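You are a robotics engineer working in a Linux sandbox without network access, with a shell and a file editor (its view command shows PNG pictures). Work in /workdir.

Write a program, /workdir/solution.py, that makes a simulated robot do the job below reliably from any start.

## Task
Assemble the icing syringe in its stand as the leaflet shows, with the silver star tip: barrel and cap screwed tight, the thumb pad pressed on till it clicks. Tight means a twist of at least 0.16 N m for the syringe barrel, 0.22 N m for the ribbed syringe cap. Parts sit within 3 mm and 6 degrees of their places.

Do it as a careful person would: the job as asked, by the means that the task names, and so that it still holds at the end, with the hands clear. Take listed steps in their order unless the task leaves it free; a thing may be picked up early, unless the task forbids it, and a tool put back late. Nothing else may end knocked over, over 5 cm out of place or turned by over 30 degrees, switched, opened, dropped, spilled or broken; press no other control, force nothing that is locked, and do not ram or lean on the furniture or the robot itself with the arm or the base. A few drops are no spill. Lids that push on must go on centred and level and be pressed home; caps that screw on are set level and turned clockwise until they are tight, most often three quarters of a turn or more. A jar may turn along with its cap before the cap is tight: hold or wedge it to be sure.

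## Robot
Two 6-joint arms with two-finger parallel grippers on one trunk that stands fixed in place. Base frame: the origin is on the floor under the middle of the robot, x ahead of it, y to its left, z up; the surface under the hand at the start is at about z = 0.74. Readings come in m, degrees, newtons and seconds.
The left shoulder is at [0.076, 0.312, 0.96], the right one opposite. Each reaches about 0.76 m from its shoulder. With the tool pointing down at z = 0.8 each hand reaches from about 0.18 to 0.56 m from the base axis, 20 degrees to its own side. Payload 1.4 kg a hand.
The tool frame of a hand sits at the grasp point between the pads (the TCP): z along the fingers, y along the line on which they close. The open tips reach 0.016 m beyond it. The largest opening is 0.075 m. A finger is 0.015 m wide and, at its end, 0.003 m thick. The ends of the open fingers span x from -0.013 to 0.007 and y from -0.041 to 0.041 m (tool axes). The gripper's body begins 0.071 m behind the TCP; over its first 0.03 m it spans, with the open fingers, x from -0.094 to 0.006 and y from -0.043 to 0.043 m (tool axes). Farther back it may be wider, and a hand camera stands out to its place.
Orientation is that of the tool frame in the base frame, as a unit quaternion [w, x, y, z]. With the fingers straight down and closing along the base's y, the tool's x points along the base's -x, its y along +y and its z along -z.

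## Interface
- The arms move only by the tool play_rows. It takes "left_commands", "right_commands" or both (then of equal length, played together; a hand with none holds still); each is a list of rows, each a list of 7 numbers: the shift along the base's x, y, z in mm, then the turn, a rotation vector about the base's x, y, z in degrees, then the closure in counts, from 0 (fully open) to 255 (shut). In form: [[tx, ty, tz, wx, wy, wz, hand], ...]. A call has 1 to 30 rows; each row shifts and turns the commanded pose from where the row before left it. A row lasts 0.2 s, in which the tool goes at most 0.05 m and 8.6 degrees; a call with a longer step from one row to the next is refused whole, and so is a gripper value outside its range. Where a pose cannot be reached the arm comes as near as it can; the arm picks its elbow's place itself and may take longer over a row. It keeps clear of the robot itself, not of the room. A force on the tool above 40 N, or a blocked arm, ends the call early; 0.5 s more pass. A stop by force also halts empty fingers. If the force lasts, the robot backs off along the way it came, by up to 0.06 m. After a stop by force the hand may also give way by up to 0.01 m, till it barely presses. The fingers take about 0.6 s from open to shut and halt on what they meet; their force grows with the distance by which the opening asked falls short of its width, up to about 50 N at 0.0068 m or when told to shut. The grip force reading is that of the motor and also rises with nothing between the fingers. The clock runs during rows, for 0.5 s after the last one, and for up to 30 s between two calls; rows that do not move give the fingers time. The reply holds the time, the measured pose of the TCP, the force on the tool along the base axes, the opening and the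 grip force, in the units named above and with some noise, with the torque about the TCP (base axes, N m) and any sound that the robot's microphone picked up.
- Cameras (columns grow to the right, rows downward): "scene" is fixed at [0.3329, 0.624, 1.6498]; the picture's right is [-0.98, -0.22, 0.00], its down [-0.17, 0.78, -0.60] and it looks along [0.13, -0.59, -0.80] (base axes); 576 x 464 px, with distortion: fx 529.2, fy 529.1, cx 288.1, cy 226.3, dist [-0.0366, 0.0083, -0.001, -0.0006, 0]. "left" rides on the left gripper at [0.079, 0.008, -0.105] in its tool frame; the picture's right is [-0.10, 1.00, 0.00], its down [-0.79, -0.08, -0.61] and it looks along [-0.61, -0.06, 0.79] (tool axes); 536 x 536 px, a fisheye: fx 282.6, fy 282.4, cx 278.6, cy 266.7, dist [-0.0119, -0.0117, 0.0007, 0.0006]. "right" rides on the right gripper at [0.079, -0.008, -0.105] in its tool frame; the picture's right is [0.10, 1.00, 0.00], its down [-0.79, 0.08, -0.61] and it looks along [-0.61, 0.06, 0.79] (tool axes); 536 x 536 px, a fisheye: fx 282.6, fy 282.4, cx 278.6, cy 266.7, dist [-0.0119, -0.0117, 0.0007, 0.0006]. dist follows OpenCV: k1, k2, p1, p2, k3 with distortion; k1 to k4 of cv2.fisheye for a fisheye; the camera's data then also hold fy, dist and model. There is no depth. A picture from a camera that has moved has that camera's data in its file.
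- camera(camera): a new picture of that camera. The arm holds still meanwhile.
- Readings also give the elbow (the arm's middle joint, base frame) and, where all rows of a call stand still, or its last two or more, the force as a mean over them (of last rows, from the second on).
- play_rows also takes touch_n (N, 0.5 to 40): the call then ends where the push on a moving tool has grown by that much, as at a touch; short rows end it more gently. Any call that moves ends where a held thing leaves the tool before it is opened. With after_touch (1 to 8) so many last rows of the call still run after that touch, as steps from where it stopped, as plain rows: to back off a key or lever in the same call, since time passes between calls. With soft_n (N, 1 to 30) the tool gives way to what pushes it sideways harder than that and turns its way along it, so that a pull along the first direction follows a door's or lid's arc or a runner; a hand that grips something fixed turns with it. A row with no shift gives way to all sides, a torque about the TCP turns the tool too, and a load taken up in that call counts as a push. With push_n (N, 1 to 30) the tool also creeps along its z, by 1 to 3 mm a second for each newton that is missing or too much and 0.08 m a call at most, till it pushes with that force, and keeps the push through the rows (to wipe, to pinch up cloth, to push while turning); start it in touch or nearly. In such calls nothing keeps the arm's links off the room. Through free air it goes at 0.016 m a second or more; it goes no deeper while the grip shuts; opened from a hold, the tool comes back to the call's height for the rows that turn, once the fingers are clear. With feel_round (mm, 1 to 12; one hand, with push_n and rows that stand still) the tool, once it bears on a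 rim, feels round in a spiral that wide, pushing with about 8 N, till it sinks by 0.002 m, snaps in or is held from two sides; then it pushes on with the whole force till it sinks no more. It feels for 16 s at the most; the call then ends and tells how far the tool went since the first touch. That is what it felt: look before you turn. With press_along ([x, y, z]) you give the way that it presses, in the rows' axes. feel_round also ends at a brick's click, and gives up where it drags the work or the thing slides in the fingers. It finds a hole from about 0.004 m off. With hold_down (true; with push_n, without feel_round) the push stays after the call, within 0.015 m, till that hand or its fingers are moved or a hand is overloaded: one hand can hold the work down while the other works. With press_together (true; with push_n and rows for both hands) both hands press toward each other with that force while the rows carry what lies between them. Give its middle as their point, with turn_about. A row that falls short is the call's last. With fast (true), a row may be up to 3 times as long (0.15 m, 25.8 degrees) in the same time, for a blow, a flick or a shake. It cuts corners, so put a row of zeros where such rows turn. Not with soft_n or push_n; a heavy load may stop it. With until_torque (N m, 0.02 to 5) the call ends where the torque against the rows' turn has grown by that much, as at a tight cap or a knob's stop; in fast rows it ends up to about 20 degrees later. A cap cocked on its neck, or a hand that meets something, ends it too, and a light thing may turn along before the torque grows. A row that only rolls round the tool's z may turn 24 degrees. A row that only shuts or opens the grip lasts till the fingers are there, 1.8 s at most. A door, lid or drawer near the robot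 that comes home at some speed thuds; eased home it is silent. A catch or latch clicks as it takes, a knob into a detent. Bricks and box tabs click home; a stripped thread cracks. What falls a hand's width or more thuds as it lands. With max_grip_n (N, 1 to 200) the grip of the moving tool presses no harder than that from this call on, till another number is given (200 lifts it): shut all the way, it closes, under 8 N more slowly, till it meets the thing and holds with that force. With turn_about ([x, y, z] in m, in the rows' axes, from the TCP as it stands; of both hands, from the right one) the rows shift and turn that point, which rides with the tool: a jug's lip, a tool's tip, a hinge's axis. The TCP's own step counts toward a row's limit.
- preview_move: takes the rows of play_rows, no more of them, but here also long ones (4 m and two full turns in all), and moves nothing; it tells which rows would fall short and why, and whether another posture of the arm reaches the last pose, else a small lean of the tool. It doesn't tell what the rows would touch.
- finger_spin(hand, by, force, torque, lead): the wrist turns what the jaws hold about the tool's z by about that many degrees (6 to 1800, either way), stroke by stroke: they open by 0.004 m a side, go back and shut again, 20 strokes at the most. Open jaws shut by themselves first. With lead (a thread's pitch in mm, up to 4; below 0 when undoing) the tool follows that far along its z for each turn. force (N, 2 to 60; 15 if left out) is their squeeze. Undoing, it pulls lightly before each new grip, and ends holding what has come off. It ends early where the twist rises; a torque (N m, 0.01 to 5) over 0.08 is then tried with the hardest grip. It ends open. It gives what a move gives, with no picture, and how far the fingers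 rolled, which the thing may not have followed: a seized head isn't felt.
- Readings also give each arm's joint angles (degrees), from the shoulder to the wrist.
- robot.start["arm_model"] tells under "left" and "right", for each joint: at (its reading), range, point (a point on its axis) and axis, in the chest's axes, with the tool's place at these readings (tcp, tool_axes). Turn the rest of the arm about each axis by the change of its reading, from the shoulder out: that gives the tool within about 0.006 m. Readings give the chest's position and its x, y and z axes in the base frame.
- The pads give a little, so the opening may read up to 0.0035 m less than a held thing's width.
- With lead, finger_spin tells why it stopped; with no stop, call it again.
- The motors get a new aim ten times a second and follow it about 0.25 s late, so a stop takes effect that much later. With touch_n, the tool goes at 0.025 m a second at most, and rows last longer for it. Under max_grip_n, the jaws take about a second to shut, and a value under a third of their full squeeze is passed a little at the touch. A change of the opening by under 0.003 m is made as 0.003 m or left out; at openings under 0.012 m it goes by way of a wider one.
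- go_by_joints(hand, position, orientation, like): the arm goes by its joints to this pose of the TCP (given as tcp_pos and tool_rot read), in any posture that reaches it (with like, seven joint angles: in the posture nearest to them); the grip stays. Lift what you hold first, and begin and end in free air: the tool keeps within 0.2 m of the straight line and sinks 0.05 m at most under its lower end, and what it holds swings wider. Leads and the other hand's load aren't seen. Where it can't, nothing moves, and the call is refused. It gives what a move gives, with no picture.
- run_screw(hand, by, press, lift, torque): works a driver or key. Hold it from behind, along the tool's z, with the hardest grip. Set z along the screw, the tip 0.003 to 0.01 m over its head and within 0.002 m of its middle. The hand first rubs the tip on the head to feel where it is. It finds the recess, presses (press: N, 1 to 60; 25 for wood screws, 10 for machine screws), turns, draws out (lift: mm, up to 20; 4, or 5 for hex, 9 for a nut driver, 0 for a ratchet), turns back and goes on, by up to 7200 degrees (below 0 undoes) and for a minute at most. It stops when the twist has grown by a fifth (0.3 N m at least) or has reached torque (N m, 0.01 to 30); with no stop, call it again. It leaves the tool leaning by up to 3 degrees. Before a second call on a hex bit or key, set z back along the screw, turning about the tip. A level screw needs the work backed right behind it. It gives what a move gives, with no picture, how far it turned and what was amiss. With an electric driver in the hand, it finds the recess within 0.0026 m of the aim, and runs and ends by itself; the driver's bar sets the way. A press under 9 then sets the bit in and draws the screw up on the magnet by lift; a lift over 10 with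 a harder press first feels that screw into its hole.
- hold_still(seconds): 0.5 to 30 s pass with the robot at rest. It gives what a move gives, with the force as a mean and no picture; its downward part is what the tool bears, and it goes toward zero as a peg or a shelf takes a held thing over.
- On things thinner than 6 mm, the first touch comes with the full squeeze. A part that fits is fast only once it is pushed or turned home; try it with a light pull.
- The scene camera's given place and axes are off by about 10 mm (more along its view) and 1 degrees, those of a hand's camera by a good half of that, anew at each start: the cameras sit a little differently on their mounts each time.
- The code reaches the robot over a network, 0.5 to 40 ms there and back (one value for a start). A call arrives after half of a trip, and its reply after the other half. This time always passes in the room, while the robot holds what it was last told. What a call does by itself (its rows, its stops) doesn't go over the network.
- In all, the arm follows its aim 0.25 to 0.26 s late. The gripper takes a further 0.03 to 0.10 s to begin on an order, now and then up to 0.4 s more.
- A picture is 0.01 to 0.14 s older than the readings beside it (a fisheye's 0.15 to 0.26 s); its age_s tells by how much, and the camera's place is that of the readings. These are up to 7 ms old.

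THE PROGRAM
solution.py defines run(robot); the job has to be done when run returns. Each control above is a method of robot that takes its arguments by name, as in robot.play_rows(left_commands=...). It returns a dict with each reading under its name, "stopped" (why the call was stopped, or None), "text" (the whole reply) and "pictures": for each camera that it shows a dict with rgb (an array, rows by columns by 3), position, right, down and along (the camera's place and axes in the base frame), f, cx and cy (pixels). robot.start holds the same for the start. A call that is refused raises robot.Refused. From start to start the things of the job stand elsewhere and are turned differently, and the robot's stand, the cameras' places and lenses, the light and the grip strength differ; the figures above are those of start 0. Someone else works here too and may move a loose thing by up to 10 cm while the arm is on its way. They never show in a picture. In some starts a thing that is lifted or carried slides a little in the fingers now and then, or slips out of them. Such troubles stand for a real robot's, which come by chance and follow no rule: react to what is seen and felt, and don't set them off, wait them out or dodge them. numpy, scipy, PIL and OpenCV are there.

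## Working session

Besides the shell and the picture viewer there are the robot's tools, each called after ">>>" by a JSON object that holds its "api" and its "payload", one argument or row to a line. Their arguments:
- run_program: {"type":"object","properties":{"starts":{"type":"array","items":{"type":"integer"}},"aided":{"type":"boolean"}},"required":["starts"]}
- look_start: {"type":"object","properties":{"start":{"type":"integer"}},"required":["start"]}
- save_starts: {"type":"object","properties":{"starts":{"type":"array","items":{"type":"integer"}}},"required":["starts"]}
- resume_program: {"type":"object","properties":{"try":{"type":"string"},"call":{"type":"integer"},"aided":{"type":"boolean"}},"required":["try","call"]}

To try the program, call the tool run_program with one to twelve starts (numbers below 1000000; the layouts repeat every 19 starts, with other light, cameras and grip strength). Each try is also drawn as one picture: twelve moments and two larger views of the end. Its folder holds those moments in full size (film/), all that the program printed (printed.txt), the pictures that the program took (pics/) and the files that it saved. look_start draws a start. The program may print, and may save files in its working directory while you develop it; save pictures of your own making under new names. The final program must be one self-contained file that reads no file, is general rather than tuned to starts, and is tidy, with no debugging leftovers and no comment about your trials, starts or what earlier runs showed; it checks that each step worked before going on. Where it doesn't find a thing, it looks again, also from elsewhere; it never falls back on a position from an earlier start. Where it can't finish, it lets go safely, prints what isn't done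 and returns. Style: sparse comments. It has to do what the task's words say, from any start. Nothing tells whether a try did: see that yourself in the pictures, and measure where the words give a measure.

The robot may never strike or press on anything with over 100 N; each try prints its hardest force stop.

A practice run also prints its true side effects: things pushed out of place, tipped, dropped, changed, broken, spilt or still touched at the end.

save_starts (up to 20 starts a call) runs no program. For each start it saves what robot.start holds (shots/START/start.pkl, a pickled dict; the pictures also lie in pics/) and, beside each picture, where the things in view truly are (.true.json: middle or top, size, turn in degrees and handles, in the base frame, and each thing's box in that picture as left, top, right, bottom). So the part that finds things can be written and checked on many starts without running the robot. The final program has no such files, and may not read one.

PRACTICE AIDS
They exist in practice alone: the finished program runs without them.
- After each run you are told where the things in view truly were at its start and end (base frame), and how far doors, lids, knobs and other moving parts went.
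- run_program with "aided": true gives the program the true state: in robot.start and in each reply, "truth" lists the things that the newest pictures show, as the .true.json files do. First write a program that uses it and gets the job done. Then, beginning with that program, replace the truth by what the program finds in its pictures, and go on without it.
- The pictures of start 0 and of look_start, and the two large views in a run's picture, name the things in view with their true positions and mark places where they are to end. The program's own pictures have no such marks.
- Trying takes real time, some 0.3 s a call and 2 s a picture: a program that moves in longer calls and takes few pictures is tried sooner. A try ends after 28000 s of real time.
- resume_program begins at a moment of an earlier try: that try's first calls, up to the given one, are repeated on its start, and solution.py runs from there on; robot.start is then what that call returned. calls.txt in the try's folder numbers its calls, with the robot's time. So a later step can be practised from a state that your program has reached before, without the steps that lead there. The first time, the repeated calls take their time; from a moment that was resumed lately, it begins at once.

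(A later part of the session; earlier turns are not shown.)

```bash
cd /workdir && cat src/scene.py src/find.py src/route.py
```

```text
from arm import *
from find import *

WOOD = np.float32([5.13, 5.0, 4.74])


class Scene:
    def __init__(self, robot):
        self.belief = Belief()
        self.arms = [Arm(robot, side, self.belief) for side in ('left', 'right')]
        self.things = {name: Thing(name, shape, self.belief) for name, shape in shapes().items()}
        views = [self.calibrate(arm, View(robot.start['pictures'][arm.side])) for arm in self.arms]
        self.find_board(views)
        self.first_views = [self.see(arm, view) for arm, view in zip(self.arms, views)]

    def __getitem__(self, name):
        return self.things[name]

    def other(self, arm):
        return self.arms[arm is self.arms[0]]

    def calibrate(self, arm, view):
        """Find the camera's place on the hand, and its colour cast from the bare table."""
        arm.mount = fit_mount([view], arm.side)
        self.prepare(arm, view)
        uv = view.project(grid(np.arange(0.27, 0.38, 0.005), np.arange(-0.45, 0.45, 0.01), [TABLE]))
        seen = sample(view.free, uv)[0] > 0.99
        arm.cast = view.cast = np.median(np.log(sample(view.image, uv)[0][seen] + 12), 0) - WOOD
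        return view

    def prepare(self, arm, view):
        view.cast, view.pose = arm.cast, arm.pose @ arm.mount
        view.free *= 1 - hand_mask(view, arm.mount, arm.gap)
        return view

    def find_board(self, views):
        P = grid(np.arange(-0.125, 0.13, 0.025), np.arange(-0.4875, 0.5, 0.025), [0])
        sign = np.where((abs(P[:, 0]) < 0.07) & (abs(P[:, 1]) < 0.4), 1, -1)
        places = grid(np.arange(0.38, 0.68, 0.01), np.arange(-0.25, 0.25, 0.01), [BOARD])
        score = sum(sample((v.cue('blue') - v.cue('wood')) * v.free, v.project(places[:, None] + P)) @ sign for v in views)
        T = pose(p=places[np.argmax(score)])
        self['board'].put(T, spread(np.array([30, 30, 0]), np.array([0, 0, 0.3])))
        for name in ('table', 'block', 'plain tip'):
            self[name].put(T, spread(0, 0), self['board'])

    def see(self, arm, view):
        """Correct the belief with one picture."""
        other, eye = self.other(arm), view.pose[:3, 3]
        back = inv(other.pose)
        hand = lambda P, eye: hand_hides(apply(back, P), apply(back, eye), other.gap)
        things = [t for t in self.things.values() if t.known]
        things = [t for t in things if angle(t.centre - eye, view.pose[:3, 2]) < 62 + deg(t.size / norm(t.centre - eye))]
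        solid = [t for t in things if not t.shape.clear and t.name != 'table']
        sightings = [Sighting(view, t, [screen(s) for s in solid if s is not t and overlap(s, t, eye)] + [hand])
                     for t in things]
        absorb(self.belief, arm, sightings)
        view.pose, view.sightings = arm.pose @ arm.mount, {s.thing.name: s for s in sightings}
        view.on_board = inv(self['board'].pose) @ view.pose
        seen(self, arm, view)
        return view

    def search(self, views):
        for view in views:
            view.pose = self['board'].pose @ view.on_board
        return Search(views, [t for t in self.things.values() if t.known and t.parent not in self.arms])

    def lay(self, thing, T, sigma):
        """Note a part as lying loose. One that stands about level on the table or the board is taken to do so exactly."""
        up = np.sign(T[2, 2]) * T[:3, 2]
        level = nudged(T @ pose(p=thing.middle), np.r_[0, 0, 0, rotvec(align(up, Z))]) @ pose(p=-thing.middle)
        lowest = apply(level, thing.shape.P)[:, 2].min()
        sunk = lowest - (BOARD if lowest > TABLE + 0.005 else TABLE)
        if angle(up, Z) < (6 if thing.size > 0.05 else 9) and abs(sunk) < 0.004:
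            T, sigma = shifted(level, -sunk * Z), np.minimum(sigma, [1, 1, 0.0004, 0.02, 0.02, 1])
        thing.put(T, sigma, self['board'])

    def attach(self, thing, arm, G):
        """Note a part as held: the jaws have centred it and turned it square to them."""
        T = inv(arm.pose) @ thing.pose
        held = apply(inv(G), [0, 0, 0]) - inv(G)[:3, 2] * inv(G)[:3, 2].dot(inv(G)[:3, 3])
        point, axis = apply(T @ G, held), unit(T[:3, 2] * [1, 0, 1])
        R = align(inv(G)[:3, 2], axis) @ inv(G)[:3, :3]
        thing.put(arm.pose @ pose(R, point * [1, 0, 1] - R @ apply(G, held)), spread(np.array([1.5, 0.3, 1.5]), np.array([1.5, 3, 1.5])), arm)
        arm.held = thing
from belief import *

ROUND, HALF = range(0, 360, 15), range(0, 180, 15)
RESTS = {'stand': [(0, [0, 20, 40])],
         'grip': [(0, HALF)],
         'nose': [(0, [0, 20, 40]), (180, [0, 20, 40]), (90, ROUND[::2])],
         'pad': [(0, [0]), (180, [0]), (53, ROUND[::2])],
         'roll': [(0, [0]), (90, HALF)],
         'cap': [(0, [0]), (180, [0]), (90, ROUND[::2])],
         'barrel': [(90, ROUND), (0, [0]), (180, [0])],
         'plunger': [(0, [0]), (99, ROUND), (66, ROUND)],
         'tip': [(0, [0]), (82, ROUND), (180, [0])]}


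class Search:
    """Looks for things in a set of pictures whose viewpoints are known."""

    def __init__(self, views, known):
        self.views, self.known = views, []
        x, y, _ = known[0].pose[:3, 3]
        self.axes = x + np.arange(-0.28, 0.27, 0.006), y + np.arange(-0.6, 0.6, 0.006), np.arange(0.746, 0.805, 0.011)
        self.unclaimed = [v.free.copy() for v in views]
        self.pixels = [v.project(grid(*self.axes).reshape(len(self.axes[0]), -1, 3)) for v in views]
        self.filled = np.exp(-0.8 * sum(sample(v.free * (1 - v.cue('odd')), uv) for v, uv in zip(views, self.pixels)))
        for thing in known:
            self.claim(thing)

    def claim(self, thing):
        """Leave out of the search whatever a known thing accounts for."""
        self.known += [thing] * (thing.name != 'table')
        for view, mask in zip(self.views, self.unclaimed):
            uv = np.int32(view.project(apply(thing.pose, thing.shape.P)))
            if thing.name == 'table':
                d = view.lens.rays(np.dstack(np.indices(mask.shape)[::-1])[::4, ::4] + 1.5) @ view.pose[:3, :3].T
                P = view.pose[:3, 3] + d * (TABLE - view.pose[2, 3]) / np.minimum(d[..., 2:], -1e-3)
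                on = np.all(abs(P - thing.centre)[..., :2] < np.ptp(thing.shape.box, axis=0)[:2] / 2 - 0.02, -1)
                mask *= cv2.resize(np.float32(on), mask.shape[::-1])
            elif thing.name == 'board':
                for point in uv.tolist():
                    cv2.circle(mask, point, 5, 0, -1)
            else:
                cv2.fillConvexPoly(mask, cv2.convexHull(uv), 0)
                cv2.polylines(mask, [cv2.convexHull(uv)], True, 0, 11 if thing.name == 'leaflet' else 5)

    def places(self, thing, count):
        """The likeliest spots of the table for a part."""
        votes, voters = 0, 1.5
        for view, mask, uv in zip(self.views, self.unclaimed, self.pixels):
            votes, voters = votes + sample(view.cue(thing.colour or 'odd') * mask, uv), voters + sample(mask, uv)
        votes = (votes * self.filled / voters).reshape([len(a) for a in self.axes])
        votes = ndimage.gaussian_filter(np.sum(votes ** 2, 2), 0.35 * thing.size / 0.006)
        peaks = np.argwhere((votes == ndimage.maximum_filter(votes, 5)) & (votes > 0.08 * votes.max() + 1e-4))
        peaks = peaks[np.argsort(-votes[tuple(peaks.T)])[:count]]
        return [np.array([self.axes[0][i], self.axes[1][j], 0.765]) for i, j in peaks]

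    def nearest(self, thing, place, count=5):
        around = place + grid(*[[-0.4 * thing.size, 0.4 * thing.size]] * 2, [0])
        merit = [sample(v.free + mask, v.project(around)).mean() / norm(place - v.pose[:3, 3])
                 for v, mask in zip(self.views, self.unclaimed)]
        return [i for i in np.argsort(merit)[::-1][:count] if merit[i] > 0.5]

    def slide(self, thing, T, shifts, chosen):
        """The shift of pose T at which the thing's outline fits best, and how well."""
        total, weight = np.zeros(len(shifts)), np.full(len(shifts), 0.5)
        for i in chosen:
            view, C = self.views[i], inv(T) @ self.views[i].pose
            points = thing.shape.contours(C[:3, 3])
            points = [v[points[3] != 1 if thing.colour else slice(None)] for v in points]
            points = [v[::len(v) // 50 + 1] for v in points]
            across = np.float32(view.frame(C, points)[1])
            uv = view.project(apply(T, points[0]) + shifts[:, None])
            turn = np.stack([across[:, 0] ** 2 - across[:, 1] ** 2, 2 * across.prod(1)], 1)
            cue = view.cue(thing.colour or 'odd')
            fit = np.sum(sample(view.grain(), uv) * turn, 2)
            step = sum(sample(cue, uv - k * across) - sample(cue, uv + k * across) for k in (1.5, 4)) / 2
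            seen = 0.7 * sample(self.unclaimed[i], uv) + 0.3 * sample(view.free, uv)
            total += seen * fit @ np.full(len(turn), 2 / len(turn)) + seen * step @ (points[3] == 0) / (sum(points[3] == 0) + 1)
            weight += seen.mean(1)
        best = np.argmax(total / weight)
        return total[best] / weight[best], shifted(T, shifts[best])

    def refine(self, thing, T, chosen, sigma, reaches=(9, 7, 5, 4, 3, 3, 3)):
        """Fit the edges in all chosen pictures. Gives the share of edges that were found, and the pose."""
        screens = [screen(t) for t in self.known if not t.shape.clear and
                   (t.name == 'board' or norm(t.centre - apply(T, thing.middle)) < t.size + thing.size + 0.08)]
        sightings = [Sighting(self.views[i], thing, screens) for i in chosen]
        start, x = T @ pose(p=thing.middle), np.zeros(6)
        for reach in reaches:
            A = twists(np.eye(3), apply(T, thing.middle))
            H, g = map(sum, zip(*(s.measure(T, s.view.pose, reach, 8) for s in sightings)))
            x += np.linalg.solve(A.T @ H @ A + np.diag(sigma ** -2), A.T @ g - x / sigma ** 2)
            T = nudged(start, x) @ pose(p=-thing.middle)
        counts = np.sqrt([s.count for s in sightings])
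        fit = self.slide(thing, T, np.zeros((1, 3)), chosen)[0]
        return counts @ [s.score for s in sightings] / (counts.sum() + 3) + 0.4 * fit, T

    def leaflet(self, thing, board):
        shifts = grid(np.arange(-0.1, 0.1, 0.01), np.arange(-0.4, 0.4, 0.015), [0])
        centre = board.centre + [0.17, -0.1, -0.005]
        chosen = range(len(self.views))
        found = [self.slide(thing, pose(spin(Z, rad(a)) @ spin(X, np.pi / 2), centre), shifts, chosen) for a in range(-24, 25, 4)]
        T = max(found, key=lambda f: f[0])[1]
        return self.refine(thing, T, chosen, spread(np.array([20, 20, 1]), np.array([0.3, 0.3, 5])), (14, 10, 7, 5, 3, 3))

    def rivals(self, thing, T):
        """Poses that look much like the given one."""
        turns = [spin(X, np.pi)] * (thing.name in ('barrel', 'pad', 'nose', 'cap'))
        turns += [spin(Z, rad(a)) for a in (20, 40)] * (thing.name in ('nose', 'stand'))
        slips = (0, -0.014, 0.014) if thing.name == 'barrel' else (0,)
        return [T @ pose(R, thing.middle - R @ thing.middle + slip * Z) for R in [np.eye(3)] + turns for slip in slips]

    def part(self, thing):
        """The pose of a part and the share of its edges that were found."""
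        shifts = grid(*[np.linspace(-0.45, 0.45, 11) * thing.size] * 2, [0, BOARD - TABLE])
        places = [(place, self.nearest(thing, place)) for place in self.places(thing, 3)]
        best = 0, None, None
        for tilt, turns in RESTS[thing.name]:
            found = []
            for R in spin(Z, rad(turns)) @ spin(Y, rad(tilt)):
                skin = thing.shape.skin @ R.T
                for place, chosen in places:
                    T = pose(R, [*(place - skin.mean(0))[:2], TABLE - skin[:, 2].min()])
                    found.append((*self.slide(thing, T, shifts, chosen[:4]), chosen))
            found.sort(key=lambda f: -f[0])
            tried = [(*self.refine(thing, T, chosen, spread(8, 15)), chosen) for fit, T, chosen in found[:3]
                     if chosen and fit > 0.75 * found[0][0]]
            note(thing.name, tilt, np.round([p[0][:2] for p in places], 2).tolist(), np.round([f[0] for f in found[:4]], 2), np.round([f[0] for f in tried], 2))
            best = max(tried + [best], key=lambda f: f[0])
            if best[0] > 0.85:
                break
        if best[1] is None:
            return 0, None
        tried = [self.refine(thing, T, best[2], spread(5, 10), (7, 5, 4, 3, 3)) for T in self.rivals(thing, best[1])]
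        note('   rivals', np.round([f[0] for f in tried], 2))
        return max(tried + [best[:2]], key=lambda f: f[0])
from arm import *
from scipy.spatial import cKDTree


class Stuck(Exception):
    """A step cannot be done, or did not work."""


def hand_skin(gap):
    t = np.linspace(0, 1, 6)[:, None, None]
    corners = hand_corners(gap)
    pieces = corners[:11], corners[11:22], corners[22:58:3], corners[58::4]
    return np.concatenate([corners] + [(P * t + np.roll(P, k, 0) * (1 - t))[1:-1].reshape(-1, 3) for P in pieces for k in (2, 4)])


def link_points(arm, q):
    joints = arm.links(q)[0]
    t = np.linspace(0, 1, 7)[:, None]
    return np.concatenate([joints[..., None, 2, :] * (1 - t) + joints[..., None, 3, :] * t, joints[..., None, 4, :]], -2)


class Room:
    """What one arm has to keep clear of."""

    def __init__(self, scene, arm, skip=(), partner=True):
        self.arm, self.board = arm, scene['board']
        things = [t for t in scene.things.values() if t.known and t.name not in ('table', 'board') and t is not arm.held
                  and t not in skip and (partner or t is not scene.other(arm).held)]
        clouds = [apply(t.pose, np.r_[t.shape.skin[:int(t.size * 8000)], t.shape.P[::4]]) for t in things]
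        clouds.append(grid([0.12, 0.16], np.arange(-0.45, 0.46, 0.025), np.arange(0.74, 0.92, 0.025)))
        self.cloud, self.links = np.concatenate(clouds), np.full((1, 3), 9.0)
        self.tree = cKDTree(self.cloud)
        if partner:
            other = scene.other(arm)
            self.add(apply(other.pose, hand_skin(other.gap)), link_points(other, other.q))

    def add(self, hand, links):
        self.cloud, self.links = np.r_[self.cloud, hand], np.r_[self.links, links]
        self.tree = cKDTree(self.cloud)

    def height(self, P):
        """How far the lowest of each set of points is from the board and the table."""
        beside = (abs(P - self.board.pose[:3, 3])[..., :2] - self.board.shape.box[1, :2]).max(-1)
        return np.minimum(P[..., 2] - TABLE, np.maximum(P[..., 2] - BOARD, beside - 0.002)).min(-1)

    def around(self, T, gap):
        """How far the hand at each pose is from other things."""
        middle = apply(T, np.array([[-0.02, 0, -0.07]]))[:, 0]
        cloud = self.cloud[cKDTree(middle).query(self.cloud, distance_upper_bound=0.19)[0] < 1]
        room = hand_distance(apply(inv(T), self.links), gap).min(1) - 0.05
        if len(cloud):
            room = np.minimum(room, hand_distance(apply(np.float32(inv(T)), np.float32(cloud)), gap).min(1))
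        return np.minimum(room, 0.05)

    def clearance(self, q):
        """The least distance of the arm and its load from everything else."""
        arm, T, links = self.arm, self.arm.links(q)[2], link_points(self.arm, q)
        rooms = [self.around(T, arm.gap), self.height(apply(T, hand_corners(arm.gap))), self.height(links) - 0.045,
                 self.tree.query(links, distance_upper_bound=0.1)[0].min(1) - 0.045,
                 norm(links[:, :, None] - self.links, axis=-1).min((1, 2)) - 0.11]
        if arm.held:
            P = apply(T @ inv(arm.pose) @ arm.held.pose, arm.held.shape.skin[:120])
            rooms += [self.height(P) - 0.002, self.tree.query(P, distance_upper_bound=0.05)[0].min(1) - 0.004]
        return np.min(rooms, 0)

    def route(self, goal):
        """Joint angles along a clear way to the goal."""
        arm, best = self.arm, (-1, None)
        ends = np.array([arm.q, goal])
        places, rooms = arm.links(ends)[2][:, :3, 3], 0.7 * self.clearance(ends) - 0.001
        for stops in self.detours(goal):
            stops = np.clip([*stops, goal], *(arm.chain.range + [[0.03], [-0.03]]))
            path = np.concatenate([arm.sweep(b, a) for a, b in zip([arm.q, *stops], stops)])
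            fine = np.concatenate([path, (path[1:] + path[:-1]) / 2])
            away = norm(arm.links(fine)[2][:, None, :3, 3] - places, axis=2)
            spare = np.min(self.clearance(fine) - np.minimum(0.025, (rooms + 0.25 * away).min(1)))
            best = max(best, (spare, path), key=lambda b: b[0])
            if spare > 0:
                break
        if best[0] < -0.008:
            raise Stuck('no clear way for the %s arm' % arm.side)
        return best[1]

    def detours(self, goal):
        arm = self.arm

        def above(q, rise):
            T = arm.links(q)[2]
            up, slack = arm.solve(shifted(T, rise * (Z + 0.3 * unit((arm.chain.base - T[:3, 3]) * [1, 1, 0]))))
            return up if slack > 0 else q + rise * np.array([0, -2.5, 0.5, 0, 0, 0])

        yield []
        for rise in (0.04, 0.08, 0.14, 0.2):
            first, last = above(arm.q, rise), above(goal, rise)
            yield from ([above((arm.q + goal) / 2, rise)], [first], [last], [first, last])
        chance = np.random.default_rng(0)
        for _ in range(80):
            rises, t = chance.uniform(0, 0.15, 3), chance.uniform(0, 1, 6)
            between = arm.q * t + goal * (1 - t) + chance.normal(0, [0.2, 0.2, 0.2, 0.3, 0.2, 0])
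            yield [above(q, rise) for q, rise in zip((arm.q, between, goal), rises)]
```

```bash
cd /workdir && cat src/grasp.py src/work.py src/devlog.py solution.py
```

```text
from route import *

# Where a part can be held: half width, lower and upper end (mm), and the turns about its axis.
BANDS = {'stand': [(32.1, 52, 64, [0])],
         'nose': [(20, 0, 19.7, [0]), (16.7, 19.7, 29.9, [0, 20, 40])],
         'tip': [(12, 44.1, 53, [0]), (9, 28, 44, [0])],
         'barrel': [(22, 0, 92, [0]), (19.4, 92.3, 112, [0])],
         'roll': [(16, 4, 58, [0])],
         'plunger': [(6, 9, 76, [0])],
         'grip': [(25.5, 0, 9, [-45, -30, -15, 0, 15, 30, 45])],
         'cap': [(24.5, 0, 17, [0])],
         'pad': [(16, 10.2, 19.9, [0]), (8.8, 0, 6, [0])]}
FOLD = {'nose': 6, 'grip': 2}
PLAY, BACK, NEVER = 0.014, pose(p=[0, 0, -0.045]), 99.0


def likenesses(thing):
    """The turns that leave a part looking the same."""
    fold = FOLD.get(thing.name, 24)
    return pose(spin(Z, np.arange(fold) * 2 * np.pi / fold))


def grasps(thing):
    """Poses of the tool in the part's frame, with the width held and a cost for how insecure the hold is."""
    found = []
    for r, z0, z1, turns in BANDS[thing.name]:
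        heights = np.linspace(z0 + 2, z1 - 1, int(np.clip((z1 - z0) / 9, 3, 8)))
        lean, h, depth, turn = grid(np.arange(-180, 180, 12), heights, (3, 10, 13)[:2 + (z1 - z0 < 12)], turns).T
        R = leaning(turn, lean)
        G = pose(R, (np.outer(h, Z) - depth[:, None] * R[:, :, 2]) / 1000)
        x, _, z = apply(inv(G), np.outer(np.linspace(z0, z1, 60), Z) / 1000).T * 1000
        hold = np.clip(np.minimum.reduce([7 - x, 15.5 - z, 0.7 * (x - z + 19), z + 25]), 0, 6).mean(0) * (z1 - z0)
        P, width = apply(inv(G), thing.shape.skin[:500]), np.full(len(G), r / 500)
        wide = abs(P[..., 1]) > r / 1000 + 0.001
        clear = np.where(wide, hand_distance(P, r / 500) - 0.003, hand_distance(P, 1) - 0.012).min(1) > 0
        cost = 10 / (hold + 1e-3) + 3 * abs(h / 1000 - thing.middle[2])
        found.append([v[clear & (hold > 9)] for v in (G, width, cost)])
    return [np.concatenate(v) for v in zip(*found)]


def effort(room, T, gap, rise):
    """A cost for having the tool at each pose, leaving other things aside. It must be able to back off and to rise."""
    arm, cost = room.arm, np.full(T.shape[:-2], NEVER)
    ok = T[..., 2, 3] - 0.11 * T[..., 2, 2] > TABLE + 0.04
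    q, slack = arm.solve(T[ok])
    ok[ok] = slack > 3
    T, q, gap = T[ok], q[slack > 3], np.broadcast_to(gap, ok.shape)[ok]
    if len(T):
        slack = np.minimum.reduce([slack[slack > 3] - 2, arm.solve(shifted(T, rise * Z))[1], arm.solve(T @ BACK)[1] + 3])
        shut, wide = hand_corners(0), hand_corners(1) - hand_corners(0)
        heights = [room.height(apply(T, shut[part] + wide[part] * gap[:, None, None])) for part in (slice(22), slice(22, None))]
        sloping = deg(np.arccos(np.clip(-T[:, 2, 2], -1, 1))) / 90
        cost[ok] = np.where((slack > 1) & (heights[0] > 0.0015) & (heights[1] > 0.005),
                            1.5 / (abs(slack) + 1) + 0.0004 / (abs(heights[0]) + 0.0005) + 0.003 / (abs(heights[1]) + 0.001)
                            + 0.6 * sloping ** 2 + 0.25 * q[:, 4] ** 2 + 0.02 * q[:, 5] ** 2, NEVER)
    return cost


def crowding(room, T, gap):
    """A cost for how near the hand comes to other things at each pose and on its way there."""
    gap = np.reshape(gap, (-1, 1))
    near = [room.around(T @ pose(p=[0, 0, -back]), gap) - back / 12 for back in (0, 0.02, 0.045)]
    near = np.minimum(np.min(near, 0), room.tree.query(link_points(room.arm, room.arm.solve(T)[0]))[0].min(1) - 0.05)
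    return np.where(near > 0.0015, 0.004 / (abs(near) + 0.001), NEVER)


def cheapest(room, T, gap, cost):
    """The index and cost of the best pose once other things are counted in."""
    T, gap, order = T.reshape(-1, 4, 4), np.broadcast_to(gap, cost.shape).ravel(), np.argsort(cost, axis=None)
    best = NEVER, 0
    for i in range(0, min(len(order), 2400), 60):
        some = order[i:i + 60]
        if cost.flat[some[0]] + 0.1 > best[0]:
            break
        total = cost.flat[some] + crowding(room, T[some], gap[some])
        best = min(best, (total.min(), some[np.argmin(total)]))
    return best[0], np.unravel_index(best[1], cost.shape)


class Plan:
    """How to get a part from where it is to one of its goal poses, with a fresh grip on the way if need be."""
    LYING = {'tip': 82, 'plunger': 99, 'barrel': 90, 'roll': 90}
    REGRIP = 0.6

    def __init__(self, scene, thing, goals, rise, steepest=180):
        self.scene, self.thing, self.goals, self.rise, self.steepest = scene, thing, goals, rise, steepest
        self.rooms = {arm: Room(scene, arm, [thing], False) for arm in scene.arms}
        self.G, self.width, self.insecure = grasps(thing)
        self.turns = likenesses(thing)
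        self.value = {arm: self.to_goal(arm) for arm in scene.arms}
        self.stops = None

    def tools(self, poses, G):
        return (np.reshape(poses, (-1, 1, 1, 4, 4)) @ self.turns) @ G[:, None]

    def to_goal(self, arm):
        """The cost of reaching the goal with each grasp."""
        value, usable = np.full(len(self.G), NEVER), np.flatnonzero(angle(self.G[:, :3, 2], -Z) <= self.steepest)
        T = np.swapaxes(self.tools(self.goals, self.G[usable]), 0, 1).reshape(len(usable), -1, 4, 4)
        cost = effort(self.rooms[arm], T, self.width[usable, None] + PLAY, self.rise)
        T, cost = T[np.arange(len(T)), cost.argmin(1)], cost.min(1)
        usable, T, cost = (v[cost < NEVER] for v in (usable, T, cost))
        if len(usable):
            value[usable] = 1.5 * cost + crowding(self.rooms[arm], T, self.width[usable] + PLAY) + self.insecure[usable]
        return value

    def find_stops(self):
        """Poses in which the part could be put down, and what it costs to go on from each."""
        poses, extra = [], []
        for spot in free_spots(self.scene, self.thing):
            rests = [(0, a) for a in range(0, 360 // len(self.turns), 15)] * (self.thing.name != 'tip')
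            rests += [(self.LYING[self.thing.name], a) for a in range(0, 360, 30)] if self.thing.name in self.LYING else []
            for tilt, turn in rests:
                R = spin(Z, rad(turn)) @ spin(Y, rad(tilt))
                poses.append(pose(R, spot - [*(R @ self.thing.middle)[:2], (self.thing.shape.P @ R[2]).min()]))
                extra.append(self.REGRIP + tilt / 150)
        self.stops = np.array(poses)
        visits = {arm: effort(room, self.tools(self.stops, self.G), self.width[:, None] + PLAY, 0.03).min(2)
                  for arm, room in self.rooms.items()}
        for _ in range(2):
            self.onward = extra + np.min([(visits[arm] + self.value[arm]).min(1) for arm in visits], 0)
            for arm in visits:
                self.value[arm] = np.minimum(self.value[arm], (visits[arm].T + self.onward).min(1) + self.insecure)

    def pick(self):
        """The arm, grasp and width for taking the part up."""
        T, options = self.tools(self.thing.pose, self.G)[0], []
        for arm, room in self.rooms.items():
            gap = self.width[:, None] + PLAY
            cost, (c, k) = cheapest(room, T, gap, effort(room, T, gap, 0.03) + self.value[arm][:, None])
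            options.append((cost, arm, self.turns[k] @ self.G[c], self.width[c]))
        cost, *best = min(options, key=lambda o: o[0])
        if cost > 2.6 and self.stops is None:
            self.find_stops()
            return self.pick()
        if cost >= NEVER:
            raise Stuck('no way to take the %s' % self.thing.name)
        self.cost = cost
        return best

    def place(self, arm):
        """Where to take the part as it is now held, and whether that is its goal."""
        G, room, gap = (inv(self.thing.pose) @ arm.pose)[None], self.rooms[arm], arm.gap + PLAY
        options = [(NEVER, None, False)]
        if angle(G[0, :3, 2], -Z) <= self.steepest + 7:
            T = self.tools(self.goals, G)
            cost, (i, _, k) = cheapest(room, T, gap, 1.5 * effort(room, T, gap, self.rise))
            options.append((cost, self.goals[i] @ self.turns[k], True))
        if options[-1][0] > 2.6:
            if self.stops is None:
                self.find_stops()
            T = self.tools(self.stops, G)
            cost, (i, _, k) = cheapest(room, T, gap, effort(room, T, gap, 0.03) + self.onward[:, None, None])
            options.append((cost + self.REGRIP, self.stops[i] @ self.turns[k], False))
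        self.cost, *best = min(options, key=lambda o: o[0])
        return best


def free_spots(scene, thing, wishes=((0.33, 0.12), (0.34, -0.24), (0.34, 0.3), (0.44, 0.04))):
    """For each wish, the nearest level spot with room around it."""
    board, size = scene['board'].pose[:3, 3], min(thing.size, 0.06)
    spots = grid(np.arange(max(0.28, board[0] - 0.315 + size), 0.56, 0.01), np.arange(-0.45, 0.45, 0.01), [TABLE])
    beside = (abs(spots - board)[:, :2] - scene['board'].shape.box[1, :2]).max(1)
    spots[beside < 0, 2] = BOARD
    others = [apply(t.pose, t.shape.skin[:200]) for t in scene.things.values()
              if t.known and t is not thing and t.name not in ('table', 'board')]
    room = cKDTree(np.concatenate(others)[:, :2]).query(spots[:, :2])[0] - size
    cramped = 3 * np.maximum(0.06 - room, 0) + 9 * ((abs(beside) < size + 0.008) | (room < 0.02))
    return [spots[np.argmin(norm(spots[:, :2] - wish, axis=1) + cramped)] for wish in wishes]
from scene import *
from find import *
from grasp import *

SURVEY = [(0.47, 0.5, 0.93, 12), (0.48, 0.3, 0.93, 12), (0.47, 0.08, 0.93, 12), (0.33, 0.12, 0.94, 0)]
PARK = 0.27, 0.43, 0.97, 0
SQUEEZE = {'roll': 4, 'stand': 50}


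class Worker:
    """Looks for parts, picks them up and puts them down."""

    def __init__(self, robot):
        self.scene = Scene(robot)
        self.views = list(self.scene.first_views)

    def look(self, arm):
        view = self.scene.see(arm, self.scene.prepare(arm, arm.picture()))
        self.views = self.views[-11:] + [view]
        return view

    def travel(self, arm, T):
        q, slack = arm.solve(T)
        if slack < 0:
            raise Stuck('a pose is out of reach of the %s arm' % arm.side)
        if abs(q - arm.q).max() > rad(1.5) and not arm.follow(Room(self.scene, arm).route(q)):
            raise Stuck('the %s arm was stopped on its way' % arm.side)

    def hover(self, arm, x, y, z, lean):
        p = np.array([x, y * arm.sign, z])
        d = p - arm.chain.base
        self.travel(arm, pose(leaning(0.5 * deg(np.arctan2(d[1], d[0])), lean), p))

    def park(self, arm):
        self.hover(arm, *PARK)

    def straight(self, arm, T, step=0.008):
        path, slack = arm.line(T, step)
        if slack < -1 or not arm.follow(path):
            raise Stuck('the %s arm cannot go straight on' % arm.side)

    def survey(self):
        for arm in self.scene.arms:
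            for stop in SURVEY:
                self.hover(arm, *stop)
                self.look(arm)
            self.park(arm)
        search = self.scene.search(self.views)
        leaflet = self.scene['leaflet']
        leaflet.put(search.leaflet(leaflet, self.scene['board'])[1], spread(4, 1), self.scene['board'])
        search.claim(leaflet)
        for name in RESTS:
            merit, T = search.part(self.scene[name])
            note('found', name, merit, T[:3, 3])
            self.scene.lay(self.scene[name], T, spread(3, 4))
            search.claim(self.scene[name])

    def pick(self, thing, arm, G, width):
        if arm.closure != arm.counts(width + PLAY):
            arm.set_gap(width + PLAY)
        self.park(self.scene.other(arm))
        self.travel(arm, thing.pose @ G @ BACK)
        self.look(arm)
        self.straight(arm, thing.pose @ G @ pose(p=[0, 0, -0.015]))
        self.look(arm)
        self.straight(arm, thing.pose @ G, 0.004)
        self.look(arm)
        note('at grasp', offset(thing.pose @ G, arm.pose))
        arm.settle(thing.pose @ G, allow=spread(np.array([1.8, 1.8, 1.2]), 2))
        note('settled', offset(thing.pose @ G, arm.pose))
        arm.set_gap(0, SQUEEZE.get(thing.name, 25))
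        note('gap', arm.gap, width, arm.reply[arm.side + '_grasp_force'])
        self.scene.attach(thing, arm, G)
        self.straight(arm, shifted(arm.pose, 0.03 * Z))
        self.look(arm)
        note('in hand', offset(inv(G), inv(arm.pose) @ thing.pose), 'gap', arm.gap)

    def tool_for(self, arm, T):
        return T @ inv(arm.held.pose) @ arm.pose

    def set_down(self, arm, T):
        thing = arm.held
        self.travel(arm, self.tool_for(arm, shifted(T, 0.03 * Z)))
        self.look(arm)
        self.straight(arm, self.tool_for(arm, shifted(T, 0.006 * Z)))
        self.look(arm)
        note('above', offset(T, thing.pose))
        self.straight(arm, self.tool_for(arm, shifted(T, -0.003 * Z)), 0.003)
        note('down', offset(T, thing.pose))
        self.let_go(arm)
        self.scene.lay(thing, thing.pose, spread(2, 3))
        self.straight(arm, arm.pose @ BACK)
        self.look(arm)
        note('left', offset(T, thing.pose))

    def let_go(self, arm):
        thing, arm.held = arm.held, None
        thing.put(thing.pose, spread(2, 3), self.scene['board'])
        arm.relax()
        arm.set_gap(arm.gap + PLAY + 0.002)

    def bring(self, thing, goals, rise, steepest=180):
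        """Get the part into a hand that can take it to a goal. Gives the arm and the goal."""
        plan = Plan(self.scene, thing, goals, rise, steepest)
        for _ in range(5):
            arm, G, width = plan.pick()
            note('pick', thing.name, arm.side, plan.cost, 'beta', angle(G[:3, 2], -Z), apply(G, [0, 0, 0]))
            self.pick(thing, arm, G, width)
            T, final = plan.place(arm)
            note('place', final, plan.cost)
            if final:
                return arm, T
            self.set_down(arm, T)

    def watch(self, arm, point, tools):
        """Put the other hand's camera where it sees a point from the side while the arm works at these tool poses."""
        helper = self.scene.other(arm)
        room, busy = Room(self.scene, helper, partner=False), arm.solve(tools)[0]
        room.add(apply(tools, hand_skin(arm.gap + PLAY)).reshape(-1, 3), link_points(arm, busy).reshape(-1, 3))
        heading, lean, roll, x, z = grid(np.arange(-135, 46, 15) * helper.sign, range(15, 80, 15), (-60, 0, 60), (-0.07, -0.03, 0.01),
                                         (0.09, 0.13, 0.18)).T
        R = leaning(heading, lean, roll)
        T = pose(R, point - x[:, None] * R[:, :, 0] - z[:, None] * R[:, :, 2])
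        q, slack = helper.solve(T)
        rays, own = point - (T @ helper.mount)[:, :3, 3], point - (tools[0] @ arm.mount)[:3, 3]
        cost = 6 * norm(rays, axis=1) + np.sum(unit(rays) * unit(own * [1, 1, 0]), 1) ** 2 + 2 * (unit(rays)[:, 2] + 0.4) ** 2
        cost += 0.2 * q[:, 4] ** 2 + 0.1 * norm(q - helper.q, axis=1) + NEVER * (slack < 3)
        ring = point + 0.018 * np.c_[polygon(1, 12), np.zeros(12)]
        order = np.argsort(cost)[:400]
        order = order[(cost[order] < NEVER) & (room.clearance(q[order]) > 0.035)][:80]
        for i in order:
            eye = apply(inv(tools[0]), point - rays[i])
            cost[i] += 2 * hand_hides(apply(inv(tools[0]), ring), eye, arm.gap).mean()
        if len(order):
            i = order[np.argmin(cost[order])]
            note('watch', heading[i], lean[i], roll[i], x[i], z[i], cost[i])
            if helper.closure:
                helper.set_gap(OPEN)
            self.travel(helper, T[i])
"dev only: note() and seen() are injected as builtins"
import builtins,numpy as np,cv2,pickle,os,time,io
class Dev:
    out=None;calls=0;pics=0;t=0;echo=False;save=True;robot=None
def fmt(a):
    if isinstance(a,np.ndarray) and a.shape==(6,): return '[%.1f %.1f %.1f | %.1f %.1f %.1f]'%tuple(a*[1e3,1e3,1e3,57.3,57.3,57.3])
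    if isinstance(a,np.ndarray): return np.array2string(a,precision=4,suppress_small=True,max_line_width=200)
    if isinstance(a,(float,np.floating)): return '%.4g'%a
    return str(a)
def note(*a):
    line='c%d t%.0f p%d  '%(Dev.calls,Dev.t,Dev.pics-1)+' '.join(fmt(x) for x in a)
    if Dev.out: Dev.out.write(line+'\n');Dev.out.flush()
    if Dev.echo: print(line)
def overlay(view,sc=1):
    from geo import apply
    im=cv2.resize(view.rgb[...,::-1],None,fx=sc,fy=sc,interpolation=cv2.INTER_CUBIC)
    for n,s in view.sightings.items():
        if s.eye is None or not len(s.points[0]): continue
        uv=view.project(apply(s.thing.pose,s.points[0]))
        for u,v in uv: cv2.circle(im,(int((u+.5)*sc),int((v+.5)*sc)),0,(0,255,0) if s.score>.3 else (0,0,255),-1)
    return cv2.rotate(im,cv2.ROTATE_180)
def seen(scene,arm,view):
    Dev.pics+=1
    if Dev.out:
        os.makedirs('ov',exist_ok=True)
        cv2.imwrite('ov/%03d.jpg'%(Dev.pics-1),overlay(view,2),[1,88])
        note('   see',arm.side[0],' '.join('%s%.2f/%d'%(n[:3],s.score,s.count) for n,s in view.sightings.items() if s.count>=4 and n not in('plain tip',)))
        Dev.truth.update({NAMES.get(t['name'],t['name']):t for t in getattr(Dev,'last',{}).get('truth') or []})
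NAMES={v:k for k,v in {'stand':'syringe stand','nose':'six-sided syringe nose','tip':'collared star tip','barrel':'syringe barrel','roll':'chilled buttercream roll','plunger':'syringe plunger','grip':'winged finger grip','cap':'ribbed syringe cap','pad':'thumb pad'}.items()}
Dev.truth={}
def tru(S,*names):
    "true and believed middle relative to the stand's foot, mm"
    if 'stand' not in Dev.truth: return ''
    o=np.array(Dev.truth['stand']['centre'])-[0,0,.032];out=''
    for n in names:
        t=Dev.truth.get(n)
        if t: out+=' %s true %s yaw %d tilt %d, believed %s'%(n,np.round((np.array(t['centre'])-o)*1000),t['yaw']-Dev.truth['stand']['yaw'],t['tilt'],np.round((S[n].centre-S['stand'].centre+[0,0,.032])*1000,1))
    return out
builtins.tru=tru
builtins.note=note;builtins.seen=seen
class Proxy:
    def __init__(s,robot):
        s.r=robot;s.start=robot.start;s.Refused=robot.Refused
    def __getattr__(s,name):
        f=getattr(s.r,name)
        def call(**k):
            r=f(**k);Dev.calls+=1;Dev.t=r.get('t',Dev.t);Dev.last=r
            odd=[l for l in r.get('text','').split('\n') if l and not l.startswith(('t:','left_','right_','chest','left joints allow','right joints allow'))] if name!='camera' else []
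            if odd or r.get('stopped'): note('   TEXT',name,r.get('stopped'),' / '.join(odd)[:400])
            return r
        return call
def dumps(obj):
    from shape import Shape
    from parts import shapes
    from view import View
    f=io.BytesIO();p=pickle.Pickler(f);names={id(t.shape):n for n,t in (obj.scene if hasattr(obj,'scene') else obj).things.items()}
    p.persistent_id=lambda o:('shape',names[id(o)]) if isinstance(o,Shape) and id(o) in names else ('robot',0) if isinstance(o,Proxy) else ('none',0) if isinstance(o,View) else None
    p.dump(obj);return f.getvalue()
_S={}
def loads(b,robot=None):
    from parts import shapes
    if not _S: _S.update(shapes())
    u=pickle.Unpickler(io.BytesIO(b));u.persistent_load=lambda k:_S[k[1]] if k[0]=='shape' else robot if k[0]=='robot' else None
    return u.load()
def checkpoint(job,name):
    note('=== checkpoint',name)
    pickle.dump((dumps(job),Dev.calls,Dev.pics),open('ck_%s.pkl'%name,'wb'))
def restore(path,robot):
    b,Dev.calls,Dev.pics=pickle.load(open(path,'rb'));job=loads(b,robot);job.views=[];return job
def begin(robot):
    Dev.out=open('log.txt','w');return Proxy(robot)
import sys,os
os.environ['OMP_NUM_THREADS']=os.environ['OPENBLAS_NUM_THREADS']='1'
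sys.path[:0]=['/workdir/src']
from devlog import *
from work import *
def run(robot):
    robot=begin(robot)
    w=restore('/workdir/runs/013_start1/ck_stand.pkl',robot)
    S=w.scene;t=S['nose'];st=S['stand']
    goal=st.pose@pose(p=[0,0,.056])
    arm,T=w.bring(t,goal[None],0.025);rel=inv(st.pose)@T
    h=S.other(arm)
    at=lambda dz: w.tool_for(arm,shifted(st.pose@rel,dz*Z))
    w.travel(arm,at(.025));w.look(arm);note('own',offset(st.pose@rel,t.pose),tru(S,'nose'))
    w.watch(arm,apply(st.pose,[0,0,.07]),np.array([at(.012),at(0),at(.04)]))
    w.look(h);note('both',offset(st.pose@rel,t.pose),tru(S,'nose'))
    w.straight(arm,at(.011),.004)
    for i in range(3):
        w.look(arm);note('own',offset(st.pose@rel,t.pose),tru(S,'nose'))
        w.look(h);note('both',offset(st.pose@rel,t.pose),tru(S,'nose'))
        arm.settle(at(.011),apply(st.pose,[0,0,.067]),spread(np.array([.5,.5,1.5]),np.array([1.5,1.5,.6])))
        note('settled',offset(st.pose@rel,t.pose))
    w.rel=rel;checkpoint(w,'over')
    w.straight(arm,at(-.004),.002)
    note('pushed',offset(st.pose@rel,t.pose))
    w.look(arm);w.look(h);note('both',offset(st.pose@rel,t.pose),tru(S,'nose'))
```

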